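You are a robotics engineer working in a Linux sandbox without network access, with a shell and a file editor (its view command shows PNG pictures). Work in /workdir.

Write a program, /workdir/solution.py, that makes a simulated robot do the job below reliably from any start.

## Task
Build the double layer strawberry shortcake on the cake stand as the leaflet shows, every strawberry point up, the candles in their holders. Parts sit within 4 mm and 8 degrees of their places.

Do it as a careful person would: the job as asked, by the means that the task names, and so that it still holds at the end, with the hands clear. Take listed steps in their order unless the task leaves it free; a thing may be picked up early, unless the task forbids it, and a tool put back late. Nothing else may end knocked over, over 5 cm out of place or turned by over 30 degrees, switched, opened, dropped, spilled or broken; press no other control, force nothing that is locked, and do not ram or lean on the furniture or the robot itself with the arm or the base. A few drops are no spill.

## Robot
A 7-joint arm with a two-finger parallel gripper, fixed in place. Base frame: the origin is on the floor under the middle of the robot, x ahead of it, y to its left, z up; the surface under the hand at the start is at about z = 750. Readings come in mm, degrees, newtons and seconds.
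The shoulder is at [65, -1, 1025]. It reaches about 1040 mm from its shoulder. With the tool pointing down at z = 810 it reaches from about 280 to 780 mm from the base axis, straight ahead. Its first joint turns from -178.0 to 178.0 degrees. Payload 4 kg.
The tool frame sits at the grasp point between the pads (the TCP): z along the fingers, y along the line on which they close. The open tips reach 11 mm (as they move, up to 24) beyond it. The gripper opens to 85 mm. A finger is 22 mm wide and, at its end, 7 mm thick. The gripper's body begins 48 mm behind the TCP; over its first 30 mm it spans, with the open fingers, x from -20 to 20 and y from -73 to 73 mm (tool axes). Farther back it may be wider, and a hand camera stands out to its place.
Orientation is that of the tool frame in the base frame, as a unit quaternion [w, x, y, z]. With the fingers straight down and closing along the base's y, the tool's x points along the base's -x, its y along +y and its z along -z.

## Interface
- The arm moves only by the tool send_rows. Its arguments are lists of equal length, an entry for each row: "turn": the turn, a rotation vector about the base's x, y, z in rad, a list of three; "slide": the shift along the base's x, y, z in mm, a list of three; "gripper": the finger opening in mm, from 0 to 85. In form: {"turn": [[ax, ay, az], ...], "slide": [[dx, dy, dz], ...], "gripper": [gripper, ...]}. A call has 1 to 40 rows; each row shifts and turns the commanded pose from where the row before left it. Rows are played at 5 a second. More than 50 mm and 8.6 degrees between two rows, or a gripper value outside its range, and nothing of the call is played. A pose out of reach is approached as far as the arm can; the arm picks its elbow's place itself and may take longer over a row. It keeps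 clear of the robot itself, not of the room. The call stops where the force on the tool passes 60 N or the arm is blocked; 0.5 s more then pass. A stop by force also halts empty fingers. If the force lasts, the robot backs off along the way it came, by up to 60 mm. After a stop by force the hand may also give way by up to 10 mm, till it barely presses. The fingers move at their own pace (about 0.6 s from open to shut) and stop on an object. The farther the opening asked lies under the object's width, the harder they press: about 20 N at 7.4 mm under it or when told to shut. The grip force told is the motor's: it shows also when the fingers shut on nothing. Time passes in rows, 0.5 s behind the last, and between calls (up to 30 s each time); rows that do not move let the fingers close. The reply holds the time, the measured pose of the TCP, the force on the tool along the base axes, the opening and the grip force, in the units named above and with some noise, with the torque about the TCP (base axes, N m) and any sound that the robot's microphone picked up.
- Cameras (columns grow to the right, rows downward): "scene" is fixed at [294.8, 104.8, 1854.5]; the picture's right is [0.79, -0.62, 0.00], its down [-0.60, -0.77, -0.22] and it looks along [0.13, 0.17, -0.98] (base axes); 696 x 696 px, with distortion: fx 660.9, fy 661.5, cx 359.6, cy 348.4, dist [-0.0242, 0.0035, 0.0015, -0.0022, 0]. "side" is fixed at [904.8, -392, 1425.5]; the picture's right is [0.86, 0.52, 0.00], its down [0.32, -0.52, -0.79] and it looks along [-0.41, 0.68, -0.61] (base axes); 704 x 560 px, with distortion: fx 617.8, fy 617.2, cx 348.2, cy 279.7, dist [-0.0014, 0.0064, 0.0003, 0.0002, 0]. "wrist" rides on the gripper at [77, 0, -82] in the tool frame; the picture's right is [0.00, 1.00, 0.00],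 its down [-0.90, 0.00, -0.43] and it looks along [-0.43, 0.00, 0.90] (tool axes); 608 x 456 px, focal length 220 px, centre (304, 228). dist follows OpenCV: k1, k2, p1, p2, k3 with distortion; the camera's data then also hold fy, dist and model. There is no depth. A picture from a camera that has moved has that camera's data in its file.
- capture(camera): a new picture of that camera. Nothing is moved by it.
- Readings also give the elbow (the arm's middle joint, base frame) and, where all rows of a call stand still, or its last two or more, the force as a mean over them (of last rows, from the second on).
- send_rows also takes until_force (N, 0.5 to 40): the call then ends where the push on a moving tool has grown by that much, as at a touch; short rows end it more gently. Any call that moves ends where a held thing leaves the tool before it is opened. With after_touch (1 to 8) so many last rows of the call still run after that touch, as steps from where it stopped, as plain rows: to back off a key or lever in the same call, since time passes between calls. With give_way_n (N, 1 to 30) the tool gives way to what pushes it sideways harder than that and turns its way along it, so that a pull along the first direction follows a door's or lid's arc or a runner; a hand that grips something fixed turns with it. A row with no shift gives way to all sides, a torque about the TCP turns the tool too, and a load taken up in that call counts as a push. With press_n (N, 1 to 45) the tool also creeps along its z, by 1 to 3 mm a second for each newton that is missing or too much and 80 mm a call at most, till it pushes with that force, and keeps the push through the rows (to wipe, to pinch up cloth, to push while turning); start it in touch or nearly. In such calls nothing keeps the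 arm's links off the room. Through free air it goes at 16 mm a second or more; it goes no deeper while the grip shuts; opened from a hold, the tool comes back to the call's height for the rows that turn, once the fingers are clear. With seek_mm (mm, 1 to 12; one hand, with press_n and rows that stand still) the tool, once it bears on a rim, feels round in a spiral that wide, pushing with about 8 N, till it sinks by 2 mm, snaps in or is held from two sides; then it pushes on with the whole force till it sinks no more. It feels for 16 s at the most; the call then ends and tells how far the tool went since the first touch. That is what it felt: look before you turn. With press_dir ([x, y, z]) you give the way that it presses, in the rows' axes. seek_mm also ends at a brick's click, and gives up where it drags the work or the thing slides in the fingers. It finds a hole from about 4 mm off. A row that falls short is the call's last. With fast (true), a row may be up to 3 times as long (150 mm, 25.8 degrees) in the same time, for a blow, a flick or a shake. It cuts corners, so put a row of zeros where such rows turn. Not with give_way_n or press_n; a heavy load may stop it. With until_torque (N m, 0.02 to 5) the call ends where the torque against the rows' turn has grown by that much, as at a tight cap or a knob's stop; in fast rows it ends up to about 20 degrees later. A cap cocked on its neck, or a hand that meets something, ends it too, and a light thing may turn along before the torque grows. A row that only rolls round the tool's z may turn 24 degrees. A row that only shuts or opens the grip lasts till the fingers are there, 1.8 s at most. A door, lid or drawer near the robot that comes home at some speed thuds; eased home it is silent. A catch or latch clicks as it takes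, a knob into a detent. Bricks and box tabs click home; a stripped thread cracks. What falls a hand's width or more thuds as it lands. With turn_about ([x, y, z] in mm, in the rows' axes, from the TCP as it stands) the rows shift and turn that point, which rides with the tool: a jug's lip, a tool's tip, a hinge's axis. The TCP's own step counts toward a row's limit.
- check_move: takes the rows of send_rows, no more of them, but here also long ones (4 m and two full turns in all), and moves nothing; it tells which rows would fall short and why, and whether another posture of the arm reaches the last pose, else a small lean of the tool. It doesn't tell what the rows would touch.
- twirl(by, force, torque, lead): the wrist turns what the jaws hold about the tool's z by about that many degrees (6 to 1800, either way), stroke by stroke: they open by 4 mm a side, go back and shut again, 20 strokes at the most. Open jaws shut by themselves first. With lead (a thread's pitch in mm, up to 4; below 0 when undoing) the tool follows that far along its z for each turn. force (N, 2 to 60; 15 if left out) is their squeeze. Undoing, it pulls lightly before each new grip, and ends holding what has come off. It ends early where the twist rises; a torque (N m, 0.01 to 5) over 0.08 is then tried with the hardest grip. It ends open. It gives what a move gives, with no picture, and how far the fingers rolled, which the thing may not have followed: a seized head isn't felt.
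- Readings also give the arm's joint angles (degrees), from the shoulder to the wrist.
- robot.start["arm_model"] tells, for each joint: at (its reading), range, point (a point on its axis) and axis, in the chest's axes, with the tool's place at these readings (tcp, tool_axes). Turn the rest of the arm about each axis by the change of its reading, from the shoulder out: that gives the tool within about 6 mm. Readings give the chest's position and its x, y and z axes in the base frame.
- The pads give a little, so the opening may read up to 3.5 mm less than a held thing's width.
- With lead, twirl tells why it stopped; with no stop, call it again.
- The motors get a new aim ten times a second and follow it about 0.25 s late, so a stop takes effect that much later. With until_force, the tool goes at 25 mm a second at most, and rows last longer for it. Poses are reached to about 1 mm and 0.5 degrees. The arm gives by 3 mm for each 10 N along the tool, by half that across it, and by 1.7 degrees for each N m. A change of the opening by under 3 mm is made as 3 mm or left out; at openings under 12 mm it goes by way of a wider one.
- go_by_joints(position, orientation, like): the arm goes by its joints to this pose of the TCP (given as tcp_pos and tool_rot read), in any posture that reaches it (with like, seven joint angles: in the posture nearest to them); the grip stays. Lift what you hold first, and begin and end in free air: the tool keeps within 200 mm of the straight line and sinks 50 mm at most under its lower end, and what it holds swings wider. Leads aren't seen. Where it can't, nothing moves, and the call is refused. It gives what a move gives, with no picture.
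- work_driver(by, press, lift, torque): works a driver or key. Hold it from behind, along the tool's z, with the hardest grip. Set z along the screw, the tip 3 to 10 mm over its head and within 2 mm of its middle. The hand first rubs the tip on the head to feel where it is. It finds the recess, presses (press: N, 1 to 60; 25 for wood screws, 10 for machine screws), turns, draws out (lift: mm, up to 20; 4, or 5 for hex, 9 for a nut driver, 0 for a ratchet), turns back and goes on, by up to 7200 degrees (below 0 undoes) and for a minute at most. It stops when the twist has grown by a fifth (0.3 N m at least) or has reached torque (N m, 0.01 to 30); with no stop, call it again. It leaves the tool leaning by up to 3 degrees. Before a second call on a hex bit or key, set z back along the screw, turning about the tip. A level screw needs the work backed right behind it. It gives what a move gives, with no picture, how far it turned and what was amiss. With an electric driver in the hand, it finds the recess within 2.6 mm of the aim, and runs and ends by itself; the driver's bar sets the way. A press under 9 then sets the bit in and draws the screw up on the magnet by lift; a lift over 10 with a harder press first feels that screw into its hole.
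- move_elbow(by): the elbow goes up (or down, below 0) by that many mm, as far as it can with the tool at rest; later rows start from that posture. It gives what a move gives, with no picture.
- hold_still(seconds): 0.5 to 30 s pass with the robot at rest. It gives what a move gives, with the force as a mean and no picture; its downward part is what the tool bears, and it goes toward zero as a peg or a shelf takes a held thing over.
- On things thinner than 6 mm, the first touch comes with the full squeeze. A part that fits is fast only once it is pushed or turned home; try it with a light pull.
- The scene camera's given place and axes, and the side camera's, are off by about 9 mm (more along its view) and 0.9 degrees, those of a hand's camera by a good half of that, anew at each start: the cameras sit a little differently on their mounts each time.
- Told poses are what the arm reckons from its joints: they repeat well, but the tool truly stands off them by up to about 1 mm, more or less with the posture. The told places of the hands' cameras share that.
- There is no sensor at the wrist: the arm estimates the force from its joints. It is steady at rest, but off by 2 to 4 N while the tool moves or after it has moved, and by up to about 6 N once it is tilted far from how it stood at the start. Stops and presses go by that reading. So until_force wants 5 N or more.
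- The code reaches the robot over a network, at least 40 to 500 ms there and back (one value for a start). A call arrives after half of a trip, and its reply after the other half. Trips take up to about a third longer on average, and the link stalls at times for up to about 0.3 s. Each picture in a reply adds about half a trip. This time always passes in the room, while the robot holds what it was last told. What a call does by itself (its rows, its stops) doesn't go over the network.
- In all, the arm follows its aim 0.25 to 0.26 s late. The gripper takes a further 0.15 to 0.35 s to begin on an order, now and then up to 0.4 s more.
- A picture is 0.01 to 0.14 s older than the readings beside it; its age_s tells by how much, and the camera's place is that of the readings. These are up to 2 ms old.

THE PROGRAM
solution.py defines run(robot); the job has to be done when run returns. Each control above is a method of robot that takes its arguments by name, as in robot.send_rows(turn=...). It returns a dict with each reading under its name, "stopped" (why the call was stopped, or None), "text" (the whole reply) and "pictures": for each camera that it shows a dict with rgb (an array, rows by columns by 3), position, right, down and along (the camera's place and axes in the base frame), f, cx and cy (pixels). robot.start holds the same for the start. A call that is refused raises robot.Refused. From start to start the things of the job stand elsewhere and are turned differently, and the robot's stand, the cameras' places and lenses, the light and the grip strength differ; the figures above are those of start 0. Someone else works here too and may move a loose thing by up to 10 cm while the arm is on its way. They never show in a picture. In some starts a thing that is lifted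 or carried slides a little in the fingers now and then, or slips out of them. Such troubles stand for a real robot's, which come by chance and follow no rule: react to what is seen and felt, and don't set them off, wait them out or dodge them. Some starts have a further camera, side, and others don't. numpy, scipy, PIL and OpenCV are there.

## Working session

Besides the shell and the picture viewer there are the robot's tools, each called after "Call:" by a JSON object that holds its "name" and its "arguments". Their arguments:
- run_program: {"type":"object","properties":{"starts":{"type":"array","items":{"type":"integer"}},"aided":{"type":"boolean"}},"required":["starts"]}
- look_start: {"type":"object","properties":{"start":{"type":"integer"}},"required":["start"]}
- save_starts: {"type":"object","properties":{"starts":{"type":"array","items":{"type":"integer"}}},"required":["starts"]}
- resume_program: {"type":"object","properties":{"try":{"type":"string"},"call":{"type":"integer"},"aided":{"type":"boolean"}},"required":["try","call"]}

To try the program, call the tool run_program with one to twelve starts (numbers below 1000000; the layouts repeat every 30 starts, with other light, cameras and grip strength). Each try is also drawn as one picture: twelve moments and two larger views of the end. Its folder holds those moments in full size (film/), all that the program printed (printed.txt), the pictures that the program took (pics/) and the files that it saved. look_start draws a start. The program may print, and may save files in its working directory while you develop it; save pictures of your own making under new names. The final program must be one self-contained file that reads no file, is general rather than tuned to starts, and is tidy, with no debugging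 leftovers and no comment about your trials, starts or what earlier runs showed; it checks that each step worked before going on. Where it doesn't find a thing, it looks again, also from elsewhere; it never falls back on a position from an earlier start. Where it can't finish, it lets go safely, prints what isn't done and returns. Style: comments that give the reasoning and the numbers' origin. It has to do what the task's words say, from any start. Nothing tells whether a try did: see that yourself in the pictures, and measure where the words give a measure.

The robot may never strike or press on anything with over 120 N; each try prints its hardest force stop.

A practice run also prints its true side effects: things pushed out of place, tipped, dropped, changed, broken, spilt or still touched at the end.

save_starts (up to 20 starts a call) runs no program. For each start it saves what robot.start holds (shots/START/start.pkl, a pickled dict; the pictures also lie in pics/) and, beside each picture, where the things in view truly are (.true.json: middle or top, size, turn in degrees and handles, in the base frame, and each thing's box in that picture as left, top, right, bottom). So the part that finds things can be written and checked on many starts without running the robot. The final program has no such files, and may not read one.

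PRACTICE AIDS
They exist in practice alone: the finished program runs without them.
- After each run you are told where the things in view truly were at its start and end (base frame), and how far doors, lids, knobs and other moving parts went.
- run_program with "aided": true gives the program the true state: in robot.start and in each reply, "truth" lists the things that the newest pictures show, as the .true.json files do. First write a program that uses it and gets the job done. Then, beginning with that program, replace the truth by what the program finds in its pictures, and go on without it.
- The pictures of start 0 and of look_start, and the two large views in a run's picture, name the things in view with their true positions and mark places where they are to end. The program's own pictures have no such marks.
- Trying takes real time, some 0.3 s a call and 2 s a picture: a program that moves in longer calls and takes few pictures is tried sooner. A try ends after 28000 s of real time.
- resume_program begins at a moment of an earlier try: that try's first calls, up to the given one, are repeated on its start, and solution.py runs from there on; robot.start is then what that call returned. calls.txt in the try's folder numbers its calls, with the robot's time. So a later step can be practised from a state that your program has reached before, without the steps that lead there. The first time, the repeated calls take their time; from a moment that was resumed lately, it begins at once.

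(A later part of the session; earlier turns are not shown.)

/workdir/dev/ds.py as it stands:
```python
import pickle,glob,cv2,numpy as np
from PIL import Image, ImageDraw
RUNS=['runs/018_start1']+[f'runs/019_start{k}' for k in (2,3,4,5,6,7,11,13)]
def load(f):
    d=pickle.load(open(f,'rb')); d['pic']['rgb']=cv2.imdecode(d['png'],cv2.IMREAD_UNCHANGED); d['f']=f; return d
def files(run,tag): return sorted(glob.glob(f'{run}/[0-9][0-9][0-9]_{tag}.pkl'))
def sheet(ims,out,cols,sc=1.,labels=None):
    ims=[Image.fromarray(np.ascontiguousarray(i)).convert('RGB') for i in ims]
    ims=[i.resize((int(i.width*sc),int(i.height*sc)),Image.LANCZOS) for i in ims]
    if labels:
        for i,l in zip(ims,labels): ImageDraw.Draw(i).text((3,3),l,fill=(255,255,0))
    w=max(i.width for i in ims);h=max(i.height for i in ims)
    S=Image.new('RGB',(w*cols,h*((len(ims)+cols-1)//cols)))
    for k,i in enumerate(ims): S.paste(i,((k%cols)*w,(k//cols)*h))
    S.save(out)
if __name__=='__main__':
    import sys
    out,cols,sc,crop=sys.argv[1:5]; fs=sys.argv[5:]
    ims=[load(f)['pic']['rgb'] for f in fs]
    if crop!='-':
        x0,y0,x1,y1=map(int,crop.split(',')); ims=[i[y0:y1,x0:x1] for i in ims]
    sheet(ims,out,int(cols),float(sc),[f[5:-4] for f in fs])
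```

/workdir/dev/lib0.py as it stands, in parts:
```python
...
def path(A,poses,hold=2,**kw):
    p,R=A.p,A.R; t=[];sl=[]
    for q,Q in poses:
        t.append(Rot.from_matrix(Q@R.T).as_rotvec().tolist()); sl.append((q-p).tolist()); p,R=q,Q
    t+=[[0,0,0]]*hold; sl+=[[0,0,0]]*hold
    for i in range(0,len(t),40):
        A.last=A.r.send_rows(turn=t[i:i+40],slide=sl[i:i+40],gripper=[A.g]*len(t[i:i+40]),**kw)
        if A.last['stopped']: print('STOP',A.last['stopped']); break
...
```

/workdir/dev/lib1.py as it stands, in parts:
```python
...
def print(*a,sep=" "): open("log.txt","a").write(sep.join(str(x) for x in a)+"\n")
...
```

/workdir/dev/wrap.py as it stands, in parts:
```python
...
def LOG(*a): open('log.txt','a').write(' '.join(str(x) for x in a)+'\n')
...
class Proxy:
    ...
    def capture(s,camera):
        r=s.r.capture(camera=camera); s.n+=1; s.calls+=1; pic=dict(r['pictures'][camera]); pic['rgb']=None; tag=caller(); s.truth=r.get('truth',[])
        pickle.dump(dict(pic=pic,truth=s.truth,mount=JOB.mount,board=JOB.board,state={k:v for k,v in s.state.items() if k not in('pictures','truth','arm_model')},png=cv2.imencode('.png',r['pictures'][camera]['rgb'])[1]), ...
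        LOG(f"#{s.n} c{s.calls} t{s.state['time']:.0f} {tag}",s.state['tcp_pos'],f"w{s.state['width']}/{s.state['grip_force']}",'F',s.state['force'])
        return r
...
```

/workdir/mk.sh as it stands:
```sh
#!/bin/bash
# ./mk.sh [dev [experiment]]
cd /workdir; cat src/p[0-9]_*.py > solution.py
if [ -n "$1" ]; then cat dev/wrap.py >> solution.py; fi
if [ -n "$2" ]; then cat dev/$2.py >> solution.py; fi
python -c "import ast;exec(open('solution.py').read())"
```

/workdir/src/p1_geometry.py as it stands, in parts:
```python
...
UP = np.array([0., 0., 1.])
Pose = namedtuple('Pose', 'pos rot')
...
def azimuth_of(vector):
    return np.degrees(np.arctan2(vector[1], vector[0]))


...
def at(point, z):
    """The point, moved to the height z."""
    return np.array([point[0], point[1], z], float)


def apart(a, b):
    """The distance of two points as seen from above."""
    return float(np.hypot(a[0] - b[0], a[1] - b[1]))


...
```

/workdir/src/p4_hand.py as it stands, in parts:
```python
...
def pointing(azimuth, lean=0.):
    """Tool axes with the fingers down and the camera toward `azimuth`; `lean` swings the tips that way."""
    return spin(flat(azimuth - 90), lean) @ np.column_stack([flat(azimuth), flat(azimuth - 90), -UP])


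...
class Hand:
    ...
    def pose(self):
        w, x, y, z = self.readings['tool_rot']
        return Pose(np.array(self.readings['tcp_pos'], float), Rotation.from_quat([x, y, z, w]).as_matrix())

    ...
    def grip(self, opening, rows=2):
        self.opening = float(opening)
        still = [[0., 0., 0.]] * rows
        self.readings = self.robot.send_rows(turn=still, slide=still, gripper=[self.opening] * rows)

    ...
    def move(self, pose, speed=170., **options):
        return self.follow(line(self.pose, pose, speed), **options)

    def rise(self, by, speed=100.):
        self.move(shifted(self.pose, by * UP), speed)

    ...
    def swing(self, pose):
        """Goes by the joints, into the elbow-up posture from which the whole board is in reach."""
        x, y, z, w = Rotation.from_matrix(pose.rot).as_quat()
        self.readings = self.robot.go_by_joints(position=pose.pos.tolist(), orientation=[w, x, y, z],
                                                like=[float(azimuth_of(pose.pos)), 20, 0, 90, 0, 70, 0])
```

View /workdir/view/a.png

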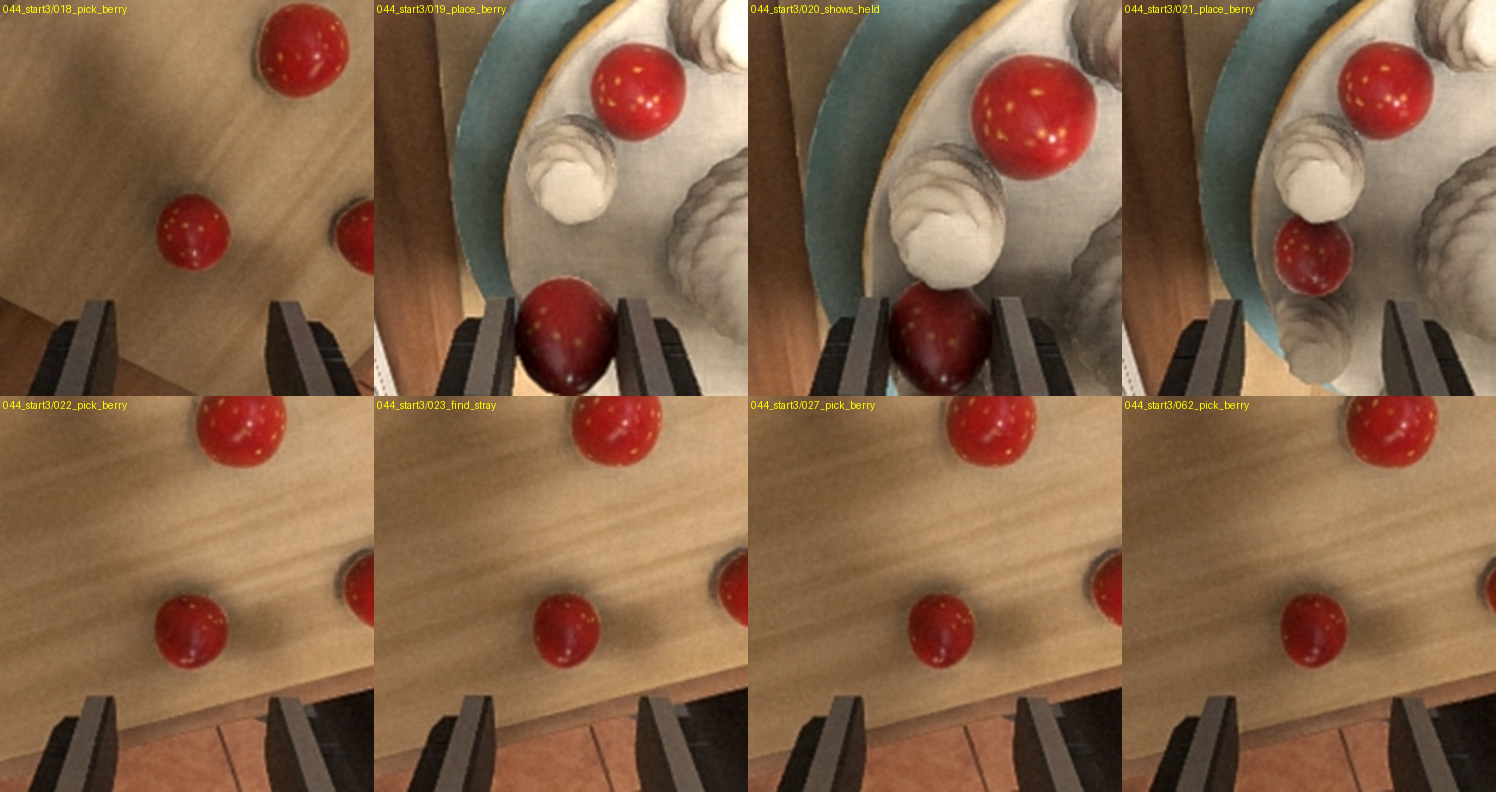

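```bash
cd /workdir && sed -n '/^def experiment/,$p' runs/040_start3/solution.py; echo ------; sed -n '/^def experiment/,$p' runs/039_start3/solution.py; cat runs/039_start3/log.txt | cut -c1-250 | head -60; grep -n "def grip" -A12 runs/040_start3/solution.py; cat runs/040_start5/log.txt runs/040_start13/log.txt | cut -c1-200
```

```text
def experiment(robot):
    R=robot.r; hand=Hand(R)
    B=[np.array(t['centre'],float) for t in robot.start['truth'] if 'straw' in t['name']]
    B.sort(key=azimuth_of,reverse=True)
    hand.swing(Pose(at(B[0],960),pointing(azimuth_of(B[0]))))
    hand.grip(0,4); F=hand.squeeze; hand.grip(85)
    def goto(b):
        hand.opening=45.
        for _ in range(3):
            hand.travel(Pose(b+70*UP,pointing(azimuth_of(b))),890)
            n=min([np.array(t['centre'],float) for t in R.capture(camera='wrist')['truth'] if 'straw' in t['name']],key=lambda c:apart(c,b))
            d=apart(n,b); b=n
            if d<3: break
        g=Pose(b+17*UP,pointing(azimuth_of(b))); hand.move(g); hand.settle(g)
        return b
    k=0; b=goto(B[0]); still=[[0.,0.,0.]]
    out={}; ev=[]
    def rows(g): 
        hand.opening=g[-1]; hand.readings=R.send_rows(turn=still*len(g),slide=still*len(g),gripper=list(g)); return hand.readings
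    for rep in range(REPS):
        for name,(pre,seq) in TRIALS.items():
            rows(pre)
            t0=hand.readings['time']; r=rows(seq)
            out.setdefault(name,[]).append((r['width'],r['grip_force']))
            if r['stopped'] or r['grip_force']>4.5 or r['width']>28.3:
                s=f"{name} rep{rep} berry{b} {r['time']-t0:.1f} {(r['stopped'] or '')[:17]} {r['width']}/{r['grip_force']}"
                for _ in range(3):
                    r=hand.readings=R.hold_still(seconds=.5); s+=f" >{r['width']}/{r['grip_force']}"
                ev.append(s); hand.grip(45); k+=1
                if k<len(B): b=goto(B[k])
            if k>=len(B): break
        if k>=len(B): break
    hand.grip(45); hand.rise(80)
    open('log.txt','w').write(f'F {F}\n'+''.join(f'{key} n{len(v)} force q {np.quantile([x[1] for x in v],[0,.05,.25,.5,.75,1])} width q {np.quantile([x[0] for x in v],[0,.1,.5,.9,1])}\n' for key,v in out.items())+'\n'.join(ev)+'\n')
REPS=60
TRIALS={'A':([45],[26.6]*10),'B':([45,45,45,30,30,30,30,30],[26.6]*10),'C':([45],[26.9]*10),'D':([36],[26.6]*10)}
------
def experiment(robot):
    R=robot.r; out={}
    def rows(g,n,d=0.):
        return R.send_rows(turn=[[0,0,0.]]*n,slide=[[0,0,d]]*n,gripper=[g]*n)
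    for rep in range(14):
        for a,b in ((45,26.2),(29.7,26.2)):
            for n in (1,2,3,4,5):
                r0=rows(45,3); 
                if a!=45: r0=rows(a,5)
                r=rows(b,n,.5 if rep%2 else -.5); s=f"{r['width']}/{r['grip_force']}"
                r=R.hold_still(seconds=.5)
                if abs(r['width']-26.2)>.8: s+=f">{r['width']}"
                out.setdefault((a,n),[]).append(s)
    open('log.txt','w').write(''.join(f'{key} '+' '.join(v)+'\n' for key,v in sorted(out.items())))
(29.7, 1) 26.5/0.1 26.5/0.1 26.0/0.0 26.0/0.1 26.0/0.0 26.0/0.0 26.0/0.1 26.0/0.1 26.0/0.0 26.0/0.0 26.0/0.0 26.0/0.0 26.0/0.1 25.5/0.1
(29.7, 2) 26.5/0.1 26.5/0.1 26.0/0.1 26.0/0.1 26.0/0.0 26.0/0.1 26.0/0.1 26.0/0.1 26.0/0.0 26.0/0.1 26.0/0.1 26.0/0.0 25.5/0.0 25.5/0.1
(29.7, 3) 26.5/0.0 26.5/0.0 26.0/0.0 26.0/0.1 26.0/0.0 26.0/0.0 26.0/0.0 26.0/0.1 26.0/0.1 26.0/0.1 26.0/0.0 26.0/0.0 25.5/0.1 25.5/0.1
(29.7, 4) 26.5/0.2 26.5/0.0 26.0/0.1 26.0/0.0 26.0/0.0 26.0/0.1 26.0/0.0 26.0/0.1 26.0/0.0 26.0/0.1 26.0/0.0 26.0/0.0 25.5/0.1 25.5/0.2
(29.7, 5) 26.0/0.1 26.5/0.1 26.0/0.0 26.0/0.0 26.0/0.1 26.0/0.1 26.0/0.0 26.0/0.1 26.0/0.1 26.0/0.0 26.0/0.0 26.0/0.0 25.5/0.0 25.5/0.1
(45, 1) 26.5/0.0 26.0/0.2 26.5/0.1 26.0/0.0 26.0/0.1 26.0/0.2 26.0/0.0 26.0/0.1 26.0/0.1 26.0/0.0 26.0/0.0 26.0/0.1 26.0/0.1 25.5/0.1
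(45, 2) 26.5/0.0 26.0/0.1 26.5/0.0 26.0/0.2 26.0/0.0 26.0/0.0 26.0/0.0 26.0/0.1 26.0/0.1 26.0/0.1 26.0/0.0 26.0/0.1 26.0/0.1 25.5/0.1
(45, 3) 26.5/0.1 26.5/0.0 26.5/0.1 26.0/0.0 26.0/0.0 26.0/0.1 26.0/0.1 26.0/0.0 26.0/0.1 26.0/0.1 26.0/0.0 26.0/0.1 26.0/0.0 25.5/0.0
(45, 4) 26.5/0.1 26.5/0.2 26.5/0.1 26.0/0.1 26.0/0.1 26.0/0.1 26.0/0.1 26.0/0.0 26.0/0.0 26.0/0.1 26.0/0.0 26.0/0.1 26.0/0.1 25.5/0.2
(45, 5) 26.5/0.0 26.5/0.1 26.5/0.1 26.0/0.0 26.0/0.1 26.0/0.1 26.0/0.1 26.0/0.1 26.0/0.0 26.0/0.0 26.0/0.1 26.0/0.0 26.0/0.0 25.5/0.2
392:    def grip(self, opening, rows=3):
393-        self.opening = float(opening)
394-        still = [[0., 0., 0.]] * rows
395-        self.readings = self.robot.send_rows(turn=still, slide=still, gripper=[self.opening] * rows)
396-
397-    def release(self, opening):
398-        self.loaded = False
399-        self.grip(opening)
400-
401-    def follow(self, poses, **options):
402-        """Plays the poses as rows. Returns False where a touch that was asked for ended them."""
403-        poses = list(poses) + [poses[-1]] * 2   # the arm follows a quarter of a second late
404-        end = poses[-1]
F 18.9
A n60 force q [0.1 0.4 0.6 0.9 1.1 1.4] width q [27.3 27.3 27.3 27.6 27.6]
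B n60 force q [0.3 0.6 1.  1.2 1.5 2.1] width q [26.7 26.7 26.7 27.6 27.6]
C n60 force q [0.  0.3 0.7 0.9 1.  1.8] width q [27.3 27.3 27.3 27.6 27.6]
D n60 force q [0.6 0.7 1.  1.2 1.3 1.7] width q [26.7 26.7 26.7 27.3 27.6]

F 31.9
A n60 force q [0.4 0.6 0.8 1.1 1.2 1.8] width q [27.4 27.4 27.4 27.4 27.4]
B n60 force q [0.  0.4 0.8 0.9 1.1 1.6] width q [27.4 27.4 27.4 27.4 27.7]
C n60 force q [0.  0.  0.2 0.3 0.5 0.8] width q [27.4 27.4 27.4 27.7 27.7]
D n60 force q [0.3 1.  1.3 1.5 1.7 2.1] width q [27. 27. 27. 27. 27.]
```

```bash
cd /workdir && tail -75 runs/040_start3/solution.py | cut -c1-220; for r in 038_start3 038_start5 038_start11; do echo $r; cut -c1-220 runs/$r/log.txt | head -24; done
```

```text
            return r
        return call
_fit=fit; DEPTH=[0]
def fit(views,shape,pose,free,*a,**k):
    p,s=_fit(views,shape,pose,free,*a,**k); who=sys._getframe(1).f_code.co_name
    name={id(v):n for n,v in globals().items() if n in('STAND','BOTTOM','TOP','BERRY','CANDLE','CANDLE_END')}.get(id(shape),'TOP' if len(shape)>4 else 'X')
    if who not in ('calibrate',) and not who.startswith('<'):
        key={'STAND':'stand','BOTTOM':'bottom','TOP':'top','BERRY':'straw'}.get(name,'?'); c=p.pos+p.rot[:,2]*{'STAND':15,'BOTTOM':-3.5,'TOP':-12,'BERRY':15}.get(name,0)
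        T=[t for t in PROXY.truth if key in t['name']]; o=''
        if T:
            t=min(T,key=lambda t:np.linalg.norm(c-t['centre'])); o=f"| vs truth {c-t['centre']} tilt {t['tilt']}"+(f" yaw {t['yaw']}" if key in('top','bottom') else '')
        LOG(f'    fit {who} {name}',p.pos,'moved',p.pos-pose.pos,f'yaw {yaw_of(p):.1f} tilt {tilt_of(p):.1f} share {s:.2f}',o)
    return p,s
_init=Job.__init__
def init(self,robot):
    global JOB; JOB=self; _init(self,robot)
Job.__init__=init
def traced(name):
    f=getattr(Job,name)
    def w(self,*a,**k):
        if name in SAVE: pickle.dump({k:(tuple(v) if isinstance(v,Pose) else v) for k,v in vars(self).items() if k not in('robot','hand')}|{'opening':self.hand.opening},open(f'state_{PROXY.calls:03d}_{name}.pk','wb'))
        LOG('>',name,f'c{PROXY.calls}')
        try: r=f(self,*a,**k)
        except Trouble as e: LOG('  RAISE',name,repr(e)); raise
        if name=='survey': LOG('  mount',self.mount,'board',round(self.board,1),'strength',self.strength,len(self.spare))
        return r
    setattr(Job,name,w)
SAVE=('place_bottom','lay_berries','place_top','place_candle','place_berry')
for n in SAVE+('survey',):
    if hasattr(Job,n): traced(n)
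def restore(job,path):
    d=pickle.load(open(path,'rb')); job.hand.opening=d.pop('opening')
    for k,v in d.items(): setattr(job,k,Pose(*v) if isinstance(v,tuple) else v)
_run=run
def run(robot):
    global PROXY; PROXY=Proxy(robot)
    try: (globals().get('experiment') or _run)(PROXY)
    except Exception: LOG(traceback.format_exc()); raise

def experiment(robot):
    R=robot.r; hand=Hand(R)
    B=[np.array(t['centre'],float) for t in robot.start['truth'] if 'straw' in t['name']]
    B.sort(key=azimuth_of,reverse=True)
    hand.swing(Pose(at(B[0],960),pointing(azimuth_of(B[0]))))
    hand.grip(0,4); F=hand.squeeze; hand.grip(85)
    def goto(b):
        hand.opening=45.
        for _ in range(3):
            hand.travel(Pose(b+70*UP,pointing(azimuth_of(b))),890)
            n=min([np.array(t['centre'],float) for t in R.capture(camera='wrist')['truth'] if 'straw' in t['name']],key=lambda c:apart(c,b))
            d=apart(n,b); b=n
            if d<3: break
        g=Pose(b+17*UP,pointing(azimuth_of(b))); hand.move(g); hand.settle(g)
        return b
    k=0; b=goto(B[0]); still=[[0.,0.,0.]]
    out={}; ev=[]
    def rows(g): 
        hand.opening=g[-1]; hand.readings=R.send_rows(turn=still*len(g),slide=still*len(g),gripper=list(g)); return hand.readings
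    for rep in range(REPS):
        for name,(pre,seq) in TRIALS.items():
            rows(pre)
            t0=hand.readings['time']; r=rows(seq)
            out.setdefault(name,[]).append((r['width'],r['grip_force']))
            if r['stopped'] or r['grip_force']>4.5 or r['width']>28.3:
                s=f"{name} rep{rep} berry{b} {r['time']-t0:.1f} {(r['stopped'] or '')[:17]} {r['width']}/{r['grip_force']}"
                for _ in range(3):
                    r=hand.readings=R.hold_still(seconds=.5); s+=f" >{r['width']}/{r['grip_force']}"
                ev.append(s); hand.grip(45); k+=1
                if k<len(B): b=goto(B[k])
            if k>=len(B): break
        if k>=len(B): break
    hand.grip(45); hand.rise(80)
    open('log.txt','w').write(f'F {F}\n'+''.join(f'{key} n{len(v)} force q {np.quantile([x[1] for x in v],[0,.05,.25,.5,.75,1])} width q {np.quantile([x[0] for x in v],[0,.1,.5,.9,1])}\n' for key,v in out.items())+'\n'.j
REPS=60
TRIALS={'A':([45],[26.6]*10),'B':([45,45,45,30,30,30,30,30],[26.6]*10),'C':([45],[26.9]*10),'D':([36],[26.6]*10)}
038_start3
(0, 27.0) 27.6/0.2 27.1/0.8 28.1/1.4 27.1/0.9 27.1/0.5 27.1/1.1 27.1/1.1 27.1/0.4 27.1/1.0 26.9/0.1
(0, 26.8) 27.1/1.7 27.6/0.7 27.6/1.8 27.6/1.3 27.6/1.2 27.6/0.6 27.1/0.8 27.1/0.5 27.1/0.2 26.9/0.0
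(0, 26.6) 27.6/1.1 27.1/1.0 27.6/2.1 27.1/1.6 27.1/1.4 26.9/2.0 26.9/1.2 26.9/1.5 26.9/1.3 26.9/0.2
(0, 26.4) 27.1/1.0 27.1/1.1 27.6/2.4 26.9/2.1 26.9/1.4 27.1/0.8 27.1/0.5 27.1/0.4 27.1/1.7 26.9/0.1
(0, 26.2) 26.9/1.5 !2.4:29.2/2.2>26.0/0.1>26.0/0.1>26.0/0.1 27.6/3.0 26.9/2.3 26.9/2.4 26.9/1.4 26.9/1.8 26.9/1.9 !2.0:29.7/1.1>26.0/0.0>26.0/0.0>26.0/0.1 26.0/0.0
(31, 26.8) 27.1/1.6 27.6/2.0 !1.8:30.4/0.2>26.9/0.7>26.9/0.4>26.9/0.4 27.1/1.2 27.1/0.7 27.1/0.8 27.1/0.7 27.1/0.6 27.1/0.1 26.9/0.1
(31, 26.6) 27.6/0.8 27.6/1.4 27.1/1.7 27.6/0.8 27.6/0.5 27.6/0.2 27.1/1.3 26.9/1.7 26.9/0.1 26.9/0.1
(31, 26.4) 27.1/1.4 27.6/1.7 26.9/1.5 27.1/1.4 27.1/1.2 26.9/1.3 26.9/1.6 27.1/1.3 26.0/0.1 26.9/0.1
(31, 26.2) 26.9/1.9 27.6/2.2 26.9/2.5 26.9/1.9 26.9/2.5 26.9/1.4 26.9/1.6 26.9/2.0 26.0/0.1 26.0/0.1
038_start5
(0, 27.0) 27.3/1.5 !2.1:26.7/4.7>27.3/0.9>27.3/1.4>27.3/0.9 27.3/1.0 27.3/0.9 27.3/0.9 27.3/1.5 27.3/1.1 27.3/1.7 27.3/0.9 27.3/1.2
(0, 26.8) 27.6/0.4 27.3/0.3 26.7/1.1 27.3/0.2 26.7/1.1 26.7/1.6 26.7/1.8 26.7/1.2 26.7/1.6 27.3/0.4
(0, 26.6) 27.3/1.4 27.3/1.2 27.3/1.6 26.7/1.5 27.3/0.7 27.3/1.0 27.3/1.3 27.3/1.3 27.3/1.1 26.7/0.9
(0, 26.4) 27.3/1.5 27.3/0.7 26.7/1.0 27.3/0.7 26.7/1.8 26.7/1.2 26.7/1.1 26.7/1.3 26.7/0.7 27.3/0.8
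(0, 26.2) 27.3/1.9 26.7/1.4 26.7/1.7 26.7/1.4 26.7/1.4 26.7/1.9 26.7/2.2 26.7/1.8 26.7/1.6 26.7/1.2
(31, 26.8) 27.3/1.2 27.3/1.5 27.3/1.0 27.3/1.1 27.3/1.3 27.3/1.2 27.3/1.0 27.3/0.9 27.3/1.1 27.3/1.7
(31, 26.6) 27.3/1.7 26.7/1.2 27.3/0.9 26.7/1.5 26.7/1.2 26.7/1.0 26.7/0.9 26.7/0.8 27.3/0.1 26.7/1.0
(31, 26.4) !2.0:30.0/0.9>26.7/0.5>26.7/0.8>26.7/0.7 27.3/0.6 26.7/1.4 27.3/1.1 27.3/1.2 27.3/1.4 27.3/0.9 27.3/1.0 26.7/1.2 27.3/1.1
(31, 26.2) 27.6/2.1 26.7/1.2 26.7/1.1 26.7/1.2 26.7/1.2 26.7/1.4 26.7/1.3 26.7/1.4 26.7/1.9 26.7/1.5
038_start11
(0, 27.0) 27.5/0.1 27.5/0.1 27.3/0.4 27.3/0.7 27.3/1.2 27.3/1.0 27.3/0.8 27.3/1.4 27.3/1.1 27.3/1.0
(0, 26.8) 27.3/1.2 26.8/1.3 27.3/0.4 27.3/0.3 27.3/1.5 27.3/0.9 27.3/0.5 27.3/0.7 27.3/0.1 27.3/1.0
(0, 26.6) 27.3/0.7 27.3/0.8 26.8/1.9 26.8/1.5 26.8/1.4 26.8/1.8 26.8/1.8 26.8/1.5 26.8/1.7 26.8/1.5
(0, 26.4) 26.8/1.9 26.8/1.7 27.3/0.7 27.3/1.0 27.3/1.1 27.3/1.2 27.3/1.2 27.3/1.3 27.3/1.1 27.3/1.2
(0, 26.2) 27.3/1.2 26.8/1.2 26.8/2.5 26.8/2.4 26.8/2.5 26.8/2.6 26.8/1.9 26.8/1.9 26.8/1.8 26.8/1.9
(31, 26.8) 27.3/0.8 27.3/0.5 26.8/1.4 26.8/0.9 26.8/1.1 26.8/0.9 26.8/1.1 26.8/1.3 26.8/1.3 26.8/0.9
(31, 26.6) 26.8/1.9 27.3/0.6 27.3/0.8 27.3/0.7 27.3/1.5 27.3/1.1 27.3/1.4 27.3/1.4 27.3/1.0 27.3/1.4
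(31, 26.4) 27.3/0.5 26.8/2.0 26.8/1.9 26.8/1.8 26.8/2.2 26.8/1.9 26.8/1.9 26.8/2.1 26.8/2.2 26.8/1.9
(31, 26.2) 26.8/2.5 27.3/0.9 26.8/0.8 26.8/1.5 26.8/1.2 26.8/1.1 26.8/1.3 26.8/1.2 26.8/0.9 26.8/1.0
```

```bash
cd /workdir && cat > dev/e2.py <<'E'
def experiment(robot):
    R=robot.r; still=[[0.,0.,0.]]
    LOG(R.start['time'],R.start['tcp_pos'],R.start['width'])
    r=R.send_rows(turn=still*5,slide=still*5,gripper=[26.6]*5)
    LOG(r['text'])
    for _ in range(4):
        r=R.hold_still(seconds=.5); LOG(r['time'],r['width'],r['grip_force'])
E
./mk.sh dev e2; grep -h -i "event\|!" runs/03[1-4]*/log.txt | head -30 | cut -c1-260; grep -h "STOP\|take_berry\|pick_berry.*->" runs/037_start3/log.txt | head -60 | cut -c1-150
```

```text
still 12.0 12.6 1.4:14.3/14.0 3.6:10.8/40.8 4.5:13.2/2.6! 5.7:13.2/1.9
move 12.0 11.8 1.3:13.2/11.0 3.3:15.6/1.0! 4.0:12.3/1.0! 5.3:12.3/1.9
move 3.3 11.1 1.3:12.1/12.1 2.5:21.1/0.1! 3.8:11.7/2.7 5.0:11.2/2.0
still 12.0 11.0 2.7:12.1/1.3! 4.5:10.8/41.2 6.3:11.2/3.1 7.5:11.2/2.1
move 3.3 10.3 1.2:11.2/13.8 2.7:11.7/4.6! 4.7:20.5/0.0! 6.0:10.8/3.3
move 3.3 9.6 1.7:9.9/13.0 3.0:10.8/1.5! 4.8:18.7/0.0! 6.5:9.9/6.1
still 12.0 9.2 1.4:9.9/19.4 2.8:19.1/0.2! 4.0:9.7/5.9 5.2:9.7/4.1
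move 3.3 8.9 1.2:9.9/20.9 2.8:9.9/5.4! 4.0:9.7/4.2 5.3:9.2/3.7
still 12.0 8.9 2.6:15.2/2.2! 4.6:7.7/41.7 6.3:9.7/6.3 7.6:8.8/4.1
move 3.3 8.6 1.8:8.8/22.1 2.8:9.2/5.2! 4.1:8.8/4.1 5.3:8.4/3.0
  STOP pick_berry stopped in row 5: the held thing left the tool; the commande [147.7, 505.0, 794.7] 29.2 1.9
  STOP pick_berry stopped in row 6: the held thing left the tool; the commande [212.3, 517.6, 793.9] 26.0 0.4
  grip pick_berry 45.0 -> 45.5/0.1 Fz 0.2
  grip pick_berry 25.6 -> 26.9/2.6 Fz 0.2
  grip pick_berry 25.6 -> 27.1/2.9 Fz 0.0
  STOP pick_berry stopped in row 6: the held thing left the tool; the commande [267.4, 470.9, 794.3] 23.7 17.3
  grip pick_berry 25.6 -> 27.1/4.9 Fz 1.6
  grip pick_berry 25.6 -> 27.1/3.6 Fz 0.3
  grip pick_berry 25.6 -> 27.1/4.2 Fz 1.1
  grip pick_berry 25.6 -> 26.9/2.0 Fz 1.4
  grip pick_berry 25.6 -> 27.1/3.1 Fz 0.3
  grip pick_berry 25.6 -> 27.1/2.2 Fz 1.4
  grip pick_berry 25.6 -> 27.1/2.6 Fz 0.5
  grip pick_berry 25.6 -> 26.9/4.5 Fz 0.2
  grip pick_berry 25.6 -> 27.1/3.6 Fz 0.9
  grip pick_berry 25.6 -> 26.9/4.0 Fz 1.8
```

Call:
{"name": "resume_program", "arguments": {"try": "044_start3", "call": 96, "aided": true}}

```text
start 3: the program ran to its end; ended at 232 s after 5 calls; force stops 0; side effects: cake berry5 broken; picture: runs/045_start3/film.png
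truly, at the start (base frame, mm): cake stand middle [547.0, 365.0, 777.0], turned -45.0 degrees; bottom sponge layer middle [363.0, 584.0, 825.0], turned -35.0 degrees; top sponge layer middle [767.0, 181.0, 816.0], turned -35.0 degrees; hulled strawberry middle [298.0, 349.0, 777.0], turned -45.0 degrees; hulled strawberry middle [319.0, 421.0, 777.0], turned 2.0 degrees; hulled strawberry middle [244.0, 397.0, 777.0], turned 49.0 degrees; hulled strawberry middle [268.0, 471.0, 777.0], turned 96.0 degrees; hulled strawberry middle [196.0, 451.0, 777.0], turned 143.0 degrees; hulled strawberry middle [212.0, 518.0, 777.0], turned -170.0 degrees; hulled strawberry middle [148.0, 504.0, 777.0], turned -123.0 degrees; hulled strawberry middle [530.0, 114.0, 777.0], turned -76.0 degrees; hulled strawberry middle [600.0, 133.0, 777.0], turned -29.0 degrees; hulled strawberry middle [585.0, 67.0, 777.0], turned 18.0 degrees; hulled strawberry middle [650.0, 81.0, 777.0], turned 65.0 degrees; hulled strawberry middle [633.0, 14.0, 777.0], turned 112.0 degrees; hulled strawberry middle [705.0, 34.0, 777.0], turned 159.0 degrees
truly, at the end (base frame, mm): cake stand middle [547.0, 365.0, 777.0], turned -45.0 degrees; bottom sponge layer middle [547.0, 365.0, 821.0], turned -45.0 degrees; top sponge layer middle [767.0, 181.0, 816.0], turned -35.0 degrees; hulled strawberry middle [298.0, 349.0, 777.0], turned -45.0 degrees; hulled strawberry middle [319.0, 421.0, 777.0], turned 2.0 degrees; hulled strawberry middle [244.0, 397.0, 777.0], turned 49.0 degrees; hulled strawberry middle [268.0, 471.0, 777.0], turned 96.0 degrees; hulled strawberry middle [197.0, 451.0, 777.0], turned 143.0 degrees; hulled strawberry middle [600.0, 418.0, 840.0], turned 157.0 degrees; hulled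 strawberry middle [624.0, 365.0, 840.0], turned -165.0 degrees; hulled strawberry middle [530.0, 114.0, 777.0], turned -76.0 degrees; hulled strawberry middle [600.0, 133.0, 777.0], turned -29.0 degrees; hulled strawberry middle [585.0, 67.0, 777.0], turned 18.0 degrees; hulled strawberry middle [650.0, 81.0, 777.0], turned 65.0 degrees; hulled strawberry middle [633.0, 14.0, 777.0], turned 112.0 degrees; hulled strawberry middle [705.0, 34.0, 777.0], turned 159.0 degrees
```

```bash
cd /workdir && cat runs/045_start3/log.txt | cut -c1-600; cat > dev/e2.py <<'E'
def experiment(robot):
    R=robot.r; still=[[0.,0.,0.]]
    LOG(R.start['time'],R.start['tcp_pos'],R.start['width'])
    r=R.send_rows(turn=still,slide=[[0,0,.3]],gripper=[26.6])
    LOG(r['time'],r['width'],r['grip_force'],r['stopped'])
    import time
    for k in range(20):
        r=robot.capture(camera='wrist'); 
        if k==0: LOG(list(r.keys()),r['text'][:300])
    for _ in range(4):
        r=R.hold_still(seconds=.5); LOG(r['time'],r['width'],r['grip_force'])
E
./mk.sh dev e2
```

```text
225.2 [196.8, 450.7, 793.4] 39.6
time: 227.7
tcp_pos: [196.6, 450.5, 792.4]
tool_rot: [0.0, 0.971, 0.239, 0.0]
force: [-0.9, -0.5, 1.1]
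mean force: [-0.77, -0.4, 1.19]
torque: [0.0, 0.01, 0.03]
width: 26.5
grip_force: 0.1
joint angles: [63.1, 41.6, -15.3, 100.1, 15.8, 40.4, -59.0]
elbow: [190.8, 245.9, 1339.9]
joints allow a turn about the tool's z of: [180.0, -280.0]
chest position: [0.0, -0.1, 1024.9]
chest axes: [[1.0, 0.0, 0.0], [0.0, 1.0, 0.0], [0.0, 0.0, 1.0]]
stopped in row 5: the held thing left the tool; the commanded pose is now the measured one
228.8 26.5 0.2
229.9 26.5 0.0
231.0 26.5 0.1
232.1 26.5 0.2
```

Call:
{"name": "resume_program", "arguments": {"try": "044_start3", "call": 96}}

```text
start 3: the program crashed; ended at 227 s after 2 calls; force stops 0; side effects: cake berry5 is still touched; picture: runs/046_start3/film.png
truly, at the start (base frame, mm): cake stand middle [547.0, 365.0, 777.0], turned -45.0 degrees; bottom sponge layer middle [363.0, 584.0, 825.0], turned -35.0 degrees; top sponge layer middle [767.0, 181.0, 816.0], turned -35.0 degrees; hulled strawberry middle [298.0, 349.0, 777.0], turned -45.0 degrees; hulled strawberry middle [319.0, 421.0, 777.0], turned 2.0 degrees; hulled strawberry middle [244.0, 397.0, 777.0], turned 49.0 degrees; hulled strawberry middle [268.0, 471.0, 777.0], turned 96.0 degrees; hulled strawberry middle [196.0, 451.0, 777.0], turned 143.0 degrees; hulled strawberry middle [212.0, 518.0, 777.0], turned -170.0 degrees; hulled strawberry middle [148.0, 504.0, 777.0], turned -123.0 degrees; hulled strawberry middle [530.0, 114.0, 777.0], turned -76.0 degrees; hulled strawberry middle [600.0, 133.0, 777.0], turned -29.0 degrees; hulled strawberry middle [585.0, 67.0, 777.0], turned 18.0 degrees; hulled strawberry middle [650.0, 81.0, 777.0], turned 65.0 degrees; hulled strawberry middle [633.0, 14.0, 777.0], turned 112.0 degrees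; hulled strawberry middle [705.0, 34.0, 777.0], turned 159.0 degrees
truly, at the end (base frame, mm): cake stand middle [547.0, 365.0, 777.0], turned -45.0 degrees; bottom sponge layer middle [547.0, 365.0, 821.0], turned -45.0 degrees; top sponge layer middle [767.0, 181.0, 816.0], turned -35.0 degrees; hulled strawberry middle [298.0, 349.0, 777.0], turned -45.0 degrees; hulled strawberry middle [319.0, 421.0, 777.0], turned 2.0 degrees; hulled strawberry middle [244.0, 397.0, 777.0], turned 49.0 degrees; hulled strawberry middle [268.0, 471.0, 777.0], turned 96.0 degrees; hulled strawberry middle [197.0, 451.0, 777.0], turned 143.0 degrees; hulled strawberry middle [600.0, 418.0, 840.0], turned 157.0 degrees; hulled strawberry middle [624.0, 365.0, 840.0], turned -165.0 degrees; hulled strawberry middle [530.0, 114.0, 777.0], turned -76.0 degrees; hulled strawberry middle [600.0, 133.0, 777.0], turned -29.0 degrees; hulled strawberry middle [585.0, 67.0, 777.0], turned 18.0 degrees; hulled strawberry middle [650.0, 81.0, 777.0], turned 65.0 degrees; hulled strawberry middle [633.0, 14.0, 777.0], turned 112.0 degrees; hulled strawberry middle [705.0, 34.0, 777.0], turned 159.0 degrees
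Traceback (most recent call last):
  File "solution.py", line 1405, in run
    try: (globals().get('experiment') or _run)(PROXY)
         ~~~~~~~~~~~~~~~~~~~~~~~~~~~~~~~~~~~~~^^^^^^^
  File "solution.py", line 1414, in experiment
    r=robot.capture(camera='wrist');
  File "solution.py", line 1358, in capture
    pickle.dump(dict(pic=pic,truth=s.truth,mount=JOB.mount,board=JOB.board,state={k:v for k,v in s.state.items() if k not in('pictures','truth','arm_model')},png=cv2.imencode('.png',r['pictures'][camera]['rgb'])[1]),open(f'{s.n:03d}_{tag}.pkl','wb'))
                                                 ^^^
NameError: name 'JOB' is not defined. Did you mean: 'Job'?
```

```bash
cd /workdir && sed -i 's/R=robot.r; still/job=Job(robot); R=robot.r; still/' dev/e2.py && ./mk.sh dev e2
```

```text
(no output)
```

Call:
{"name": "resume_program", "arguments": {"try": "044_start3", "call": 96, "aided": true}}

```text
start 3: the program ran to its end; ended at 234 s after 25 calls; force stops 0; side effects: none; picture: runs/047_start3/film.png
truly, at the start (base frame, mm): cake stand middle [547.0, 365.0, 777.0], turned -45.0 degrees; bottom sponge layer middle [363.0, 584.0, 825.0], turned -35.0 degrees; top sponge layer middle [767.0, 181.0, 816.0], turned -35.0 degrees; hulled strawberry middle [298.0, 349.0, 777.0], turned -45.0 degrees; hulled strawberry middle [319.0, 421.0, 777.0], turned 2.0 degrees; hulled strawberry middle [244.0, 397.0, 777.0], turned 49.0 degrees; hulled strawberry middle [268.0, 471.0, 777.0], turned 96.0 degrees; hulled strawberry middle [196.0, 451.0, 777.0], turned 143.0 degrees; hulled strawberry middle [212.0, 518.0, 777.0], turned -170.0 degrees; hulled strawberry middle [148.0, 504.0, 777.0], turned -123.0 degrees; hulled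 strawberry middle [530.0, 114.0, 777.0], turned -76.0 degrees; hulled strawberry middle [600.0, 133.0, 777.0], turned -29.0 degrees; hulled strawberry middle [585.0, 67.0, 777.0], turned 18.0 degrees; hulled strawberry middle [650.0, 81.0, 777.0], turned 65.0 degrees; hulled strawberry middle [633.0, 14.0, 777.0], turned 112.0 degrees; hulled strawberry middle [705.0, 34.0, 777.0], turned 159.0 degrees
truly, at the end (base frame, mm): cake stand middle [547.0, 365.0, 777.0], turned -45.0 degrees; bottom sponge layer middle [547.0, 365.0, 821.0], turned -45.0 degrees; top sponge layer middle [767.0, 181.0, 816.0], turned -35.0 degrees; hulled strawberry middle [298.0, 349.0, 777.0], turned -45.0 degrees; hulled strawberry middle [319.0, 421.0, 777.0], turned 2.0 degrees; hulled strawberry middle [244.0, 397.0, 777.0], turned 49.0 degrees; hulled strawberry middle [268.0, 471.0, 777.0], turned 96.0 degrees; hulled strawberry middle [197.0, 451.0, 777.0], turned 143.0 degrees; hulled strawberry middle [600.0, 418.0, 840.0], turned 157.0 degrees; hulled strawberry middle [624.0, 365.0, 840.0], turned -165.0 degrees; hulled strawberry middle [530.0, 114.0, 777.0], turned -76.0 degrees; hulled strawberry middle [600.0, 133.0, 777.0], turned -29.0 degrees; hulled strawberry middle [585.0, 67.0, 777.0], turned 18.0 degrees; hulled strawberry middle [650.0, 81.0, 777.0], turned 65.0 degrees; hulled strawberry middle [633.0, 14.0, 777.0], turned 112.0 degrees; hulled strawberry middle [705.0, 34.0, 777.0], turned 159.0 degrees
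```

```bash
cd /workdir && grep -v '^#' runs/047_start3/log.txt | cut -c1-400; cat runs/047_start3/calls.txt | tail -26 | tr '\n' ';'; cat > dev/fw.py <<'E'
import sys; sys.path.insert(0,'dev')
from ds import *
for f in sorted(glob.glob(sys.argv[1]+'/0*.pkl')):
    d=load(f); im=d['pic']['rgb'].astype(float)
    r=(im[...,0]-im[...,1]>12)&(im[...,0]>1.8*im[...,1])
    row=r[268:280,260:350].sum(1).max()
    print(f[-18:-15],row,end=' | ')
E
python dev/fw.py runs/047_start3; python dev/ds.py view/a.png 10 1.5 250,220,360,320 runs/047_start3/0*.pkl
```

```text
225.2 [196.8, 450.7, 793.4] 39.6
226.7 26.9 16.5 None
['stopped', 'text', 'taken', 'truth', 'pictures'] taken
231.1 26.5 0.0
232.2 26.5 0.0
233.3 26.5 0.0
234.4 26.5 0.1
96 225.2 s send_rows;97 226.7 s send_rows;98 226.8 s capture;99 226.9 s capture;100 227.1 s capture;101 227.3 s capture;102 227.4 s capture;103 227.6 s capture;104 227.8 s capture;105 227.9 s capture;106 228.1 s capture;107 228.3 s capture;108 228.4 s capture;109 228.6 s capture;110 228.8 s capture;111 228.9 s capture;112 229.1 s capture;113 229.3 s capture;114 229.4 s capture;115 229.6 s capture;116 229.8 s capture;117 230.0 s capture;118 231.1 s hold_still;119 232.2 s hold_still;120 233.3 s hold_still;121 234.4 s hold_still;001 48 | 002 45 | 003 44 | 004 43 | 005 44 | 006 48 | 007 50 | 008 49 | 009 49 | 010 50 | 011 49 | 012 50 | 013 49 | 014 50 | 015 49 | 016 48 | 017 49 | 018 50 | 019 48 | 020 49 | 
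```

View /workdir/view/a.png

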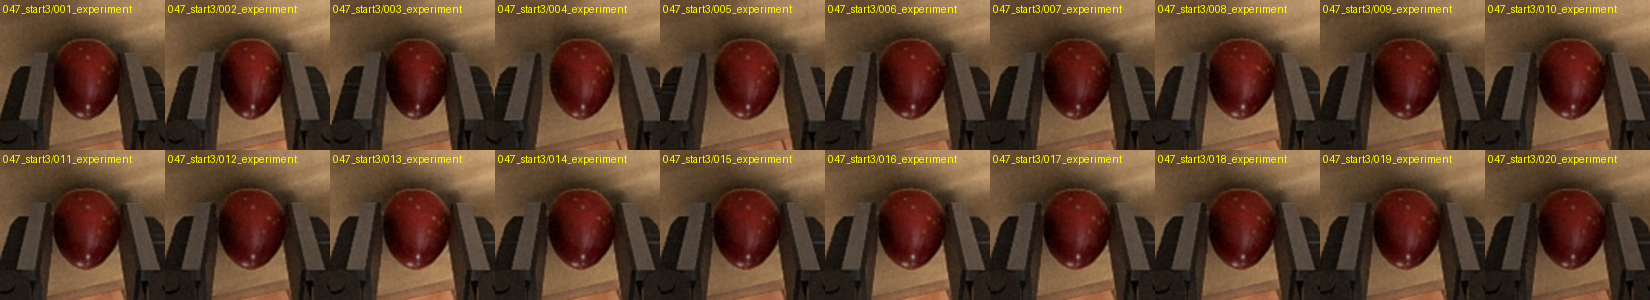

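```bash
cd /workdir && cat > dev/e3.py <<'E'
def experiment(robot):
    R=robot.r; hand=Hand(R); rng=np.random.default_rng(1)
    B=[np.array(t['centre'],float) for t in robot.start['truth'] if 'straw' in t['name']]
    B.sort(key=azimuth_of,reverse=True)
    hand.swing(Pose(at(B[0],960),pointing(azimuth_of(B[0]))))
    def goto(b):
        hand.opening=40.
        if hand.pose.pos[2]<850: hand.rise(70)
        for _ in range(3):
            if apart(hand.pose.pos,b)>150: hand.move(Pose(at(hand.pose.pos,920),hand.pose.rot)); hand.move(Pose(at(b,920),pointing(azimuth_of(b))))
            hand.move(Pose(b+80*UP,pointing(azimuth_of(b))))
            n=min([np.array(t['centre'],float) for t in R.capture(camera='wrist')['truth'] if 'straw' in t['name']],key=lambda c:apart(c,b))
            d=apart(n,b); b=n
            if d<3: break
        hand.move(Pose(b+16*UP,pointing(azimuth_of(b))))
        return b+16*UP
    k=0; c=goto(B[0]); still=[[0.,0.,0.]]; n=0; yaw=0
    for rep in range(170):
        frm=rng.choice([33,40,45.]); dy=rng.choice([0,-.7,.7,-1.5,1.5]); order=rng.choice([26.6,26.9]); yaw=np.clip(yaw+rng.choice([-7,0,7]),-40,40); dz=rng.choice([-1,0,1])
        rot=pointing(azimuth_of(B[k])+yaw); hand.opening=float(frm)
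        hand.move(Pose(c+dy*rot[:,1]+dz*UP,rot),30.); p=hand.pose.pos; dy=(p-c)@rot[:,1]; c=c+dy*rot[:,1]
        t0=hand.readings['time']; w0=hand.width
        r=R.send_rows(turn=[[0,0,.01]],slide=still,gripper=[float(order)]); s=f"{r['time']-t0:.1f}:{r['width']}/{r['grip_force']}"; ev=bool(r['stopped'])
        r=hand.readings=R.send_rows(turn=still*5,slide=still*5,gripper=[float(order)]*5); s+=f" {r['time']-t0:.1f}:{r['width']}/{r['grip_force']}"; ev|=bool(r['stopped']) or r['grip_force']>4
        if ev: r=hand.readings=R.hold_still(seconds=1.); s+=f" EVENT {r['width']}/{r['grip_force']}"
        LOG(f'b{k} n{n} from {frm} {w0} dy {dy:+.1f} dz {p[2]-c[2]:+.1f} yaw {yaw} order {order}',s); n+=1
        hand.grip(frm,1)
        if ev and r['grip_force']<.4 or n>=14:
            k+=1; n=0; yaw=0
            if k>=len(B): break
            c=goto(B[k])
    hand.grip(45); hand.rise(80)
E
./mk.sh dev e3
```

```text
(no output)
```

Call:
{"name": "run_program", "arguments": {"starts": [3], "aided": true}}

```text
start 3: the program ran to its end; ended at 610 s after 445 calls; force stops 0; side effects: cake berry2 broken; picture: runs/048_start3/film.png
truly, at the start (base frame, mm): cake stand middle [547.0, 365.0, 777.0], turned -45.0 degrees; bottom sponge layer middle [363.0, 584.0, 825.0], turned -35.0 degrees; top sponge layer middle [767.0, 181.0, 816.0], turned -35.0 degrees; hulled strawberry middle [298.0, 349.0, 777.0], turned -45.0 degrees; hulled strawberry middle [319.0, 421.0, 777.0], turned 2.0 degrees; hulled strawberry middle [244.0, 397.0, 777.0], turned 49.0 degrees; hulled strawberry middle [268.0, 471.0, 777.0], turned 96.0 degrees; hulled strawberry middle [196.0, 451.0, 777.0], turned 143.0 degrees; hulled strawberry middle [212.0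, 518.0, 777.0], turned -170.0 degrees; hulled strawberry middle [148.0, 504.0, 777.0], turned -123.0 degrees; hulled strawberry middle [530.0, 114.0, 777.0], turned -76.0 degrees; hulled strawberry middle [600.0, 133.0, 777.0], turned -29.0 degrees; hulled strawberry middle [585.0, 67.0, 777.0], turned 18.0 degrees; hulled strawberry middle [650.0, 81.0, 777.0], turned 65.0 degrees; hulled strawberry middle [633.0, 14.0, 777.0], turned 112.0 degrees; hulled strawberry middle [705.0, 34.0, 777.0], turned 159.0 degrees
truly, at the end (base frame, mm): cake stand middle [547.0, 365.0, 777.0], turned -45.0 degrees; bottom sponge layer middle [363.0, 584.0, 825.0], turned -35.0 degrees; top sponge layer middle [766.0, 181.0, 816.0], turned -35.0 degrees; hulled strawberry middle [296.0, 350.0, 777.0], turned -45.0 degrees; hulled strawberry middle [318.0, 421.0, 777.0], turned 0.0 degrees; hulled strawberry middle [245.0, 396.0, 777.0], turned 50.0 degrees; hulled strawberry middle [269.0, 469.0, 777.0], turned 100.0 degrees; hulled strawberry middle [194.0, 452.0, 777.0], turned 143.0 degrees; hulled strawberry middle [213.0, 518.0, 777.0], turned -165.0 degrees; hulled strawberry middle [148.0, 504.0, 777.0], turned -123.0 degrees; hulled strawberry middle [529.0, 116.0, 777.0], turned -76.0 degrees; hulled strawberry middle [600.0, 131.0, 777.0], turned -32.0 degrees; hulled strawberry middle [585.0, 67.0, 777.0], turned 21.0 degrees; hulled strawberry middle [649.0, 83.0, 777.0], turned 57.0 degrees; hulled strawberry middle [633.0, 15.0, 777.0], turned 113.0 degrees; hulled strawberry middle [705.0, 35.0, 777.0], turned 159.0 degrees
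```

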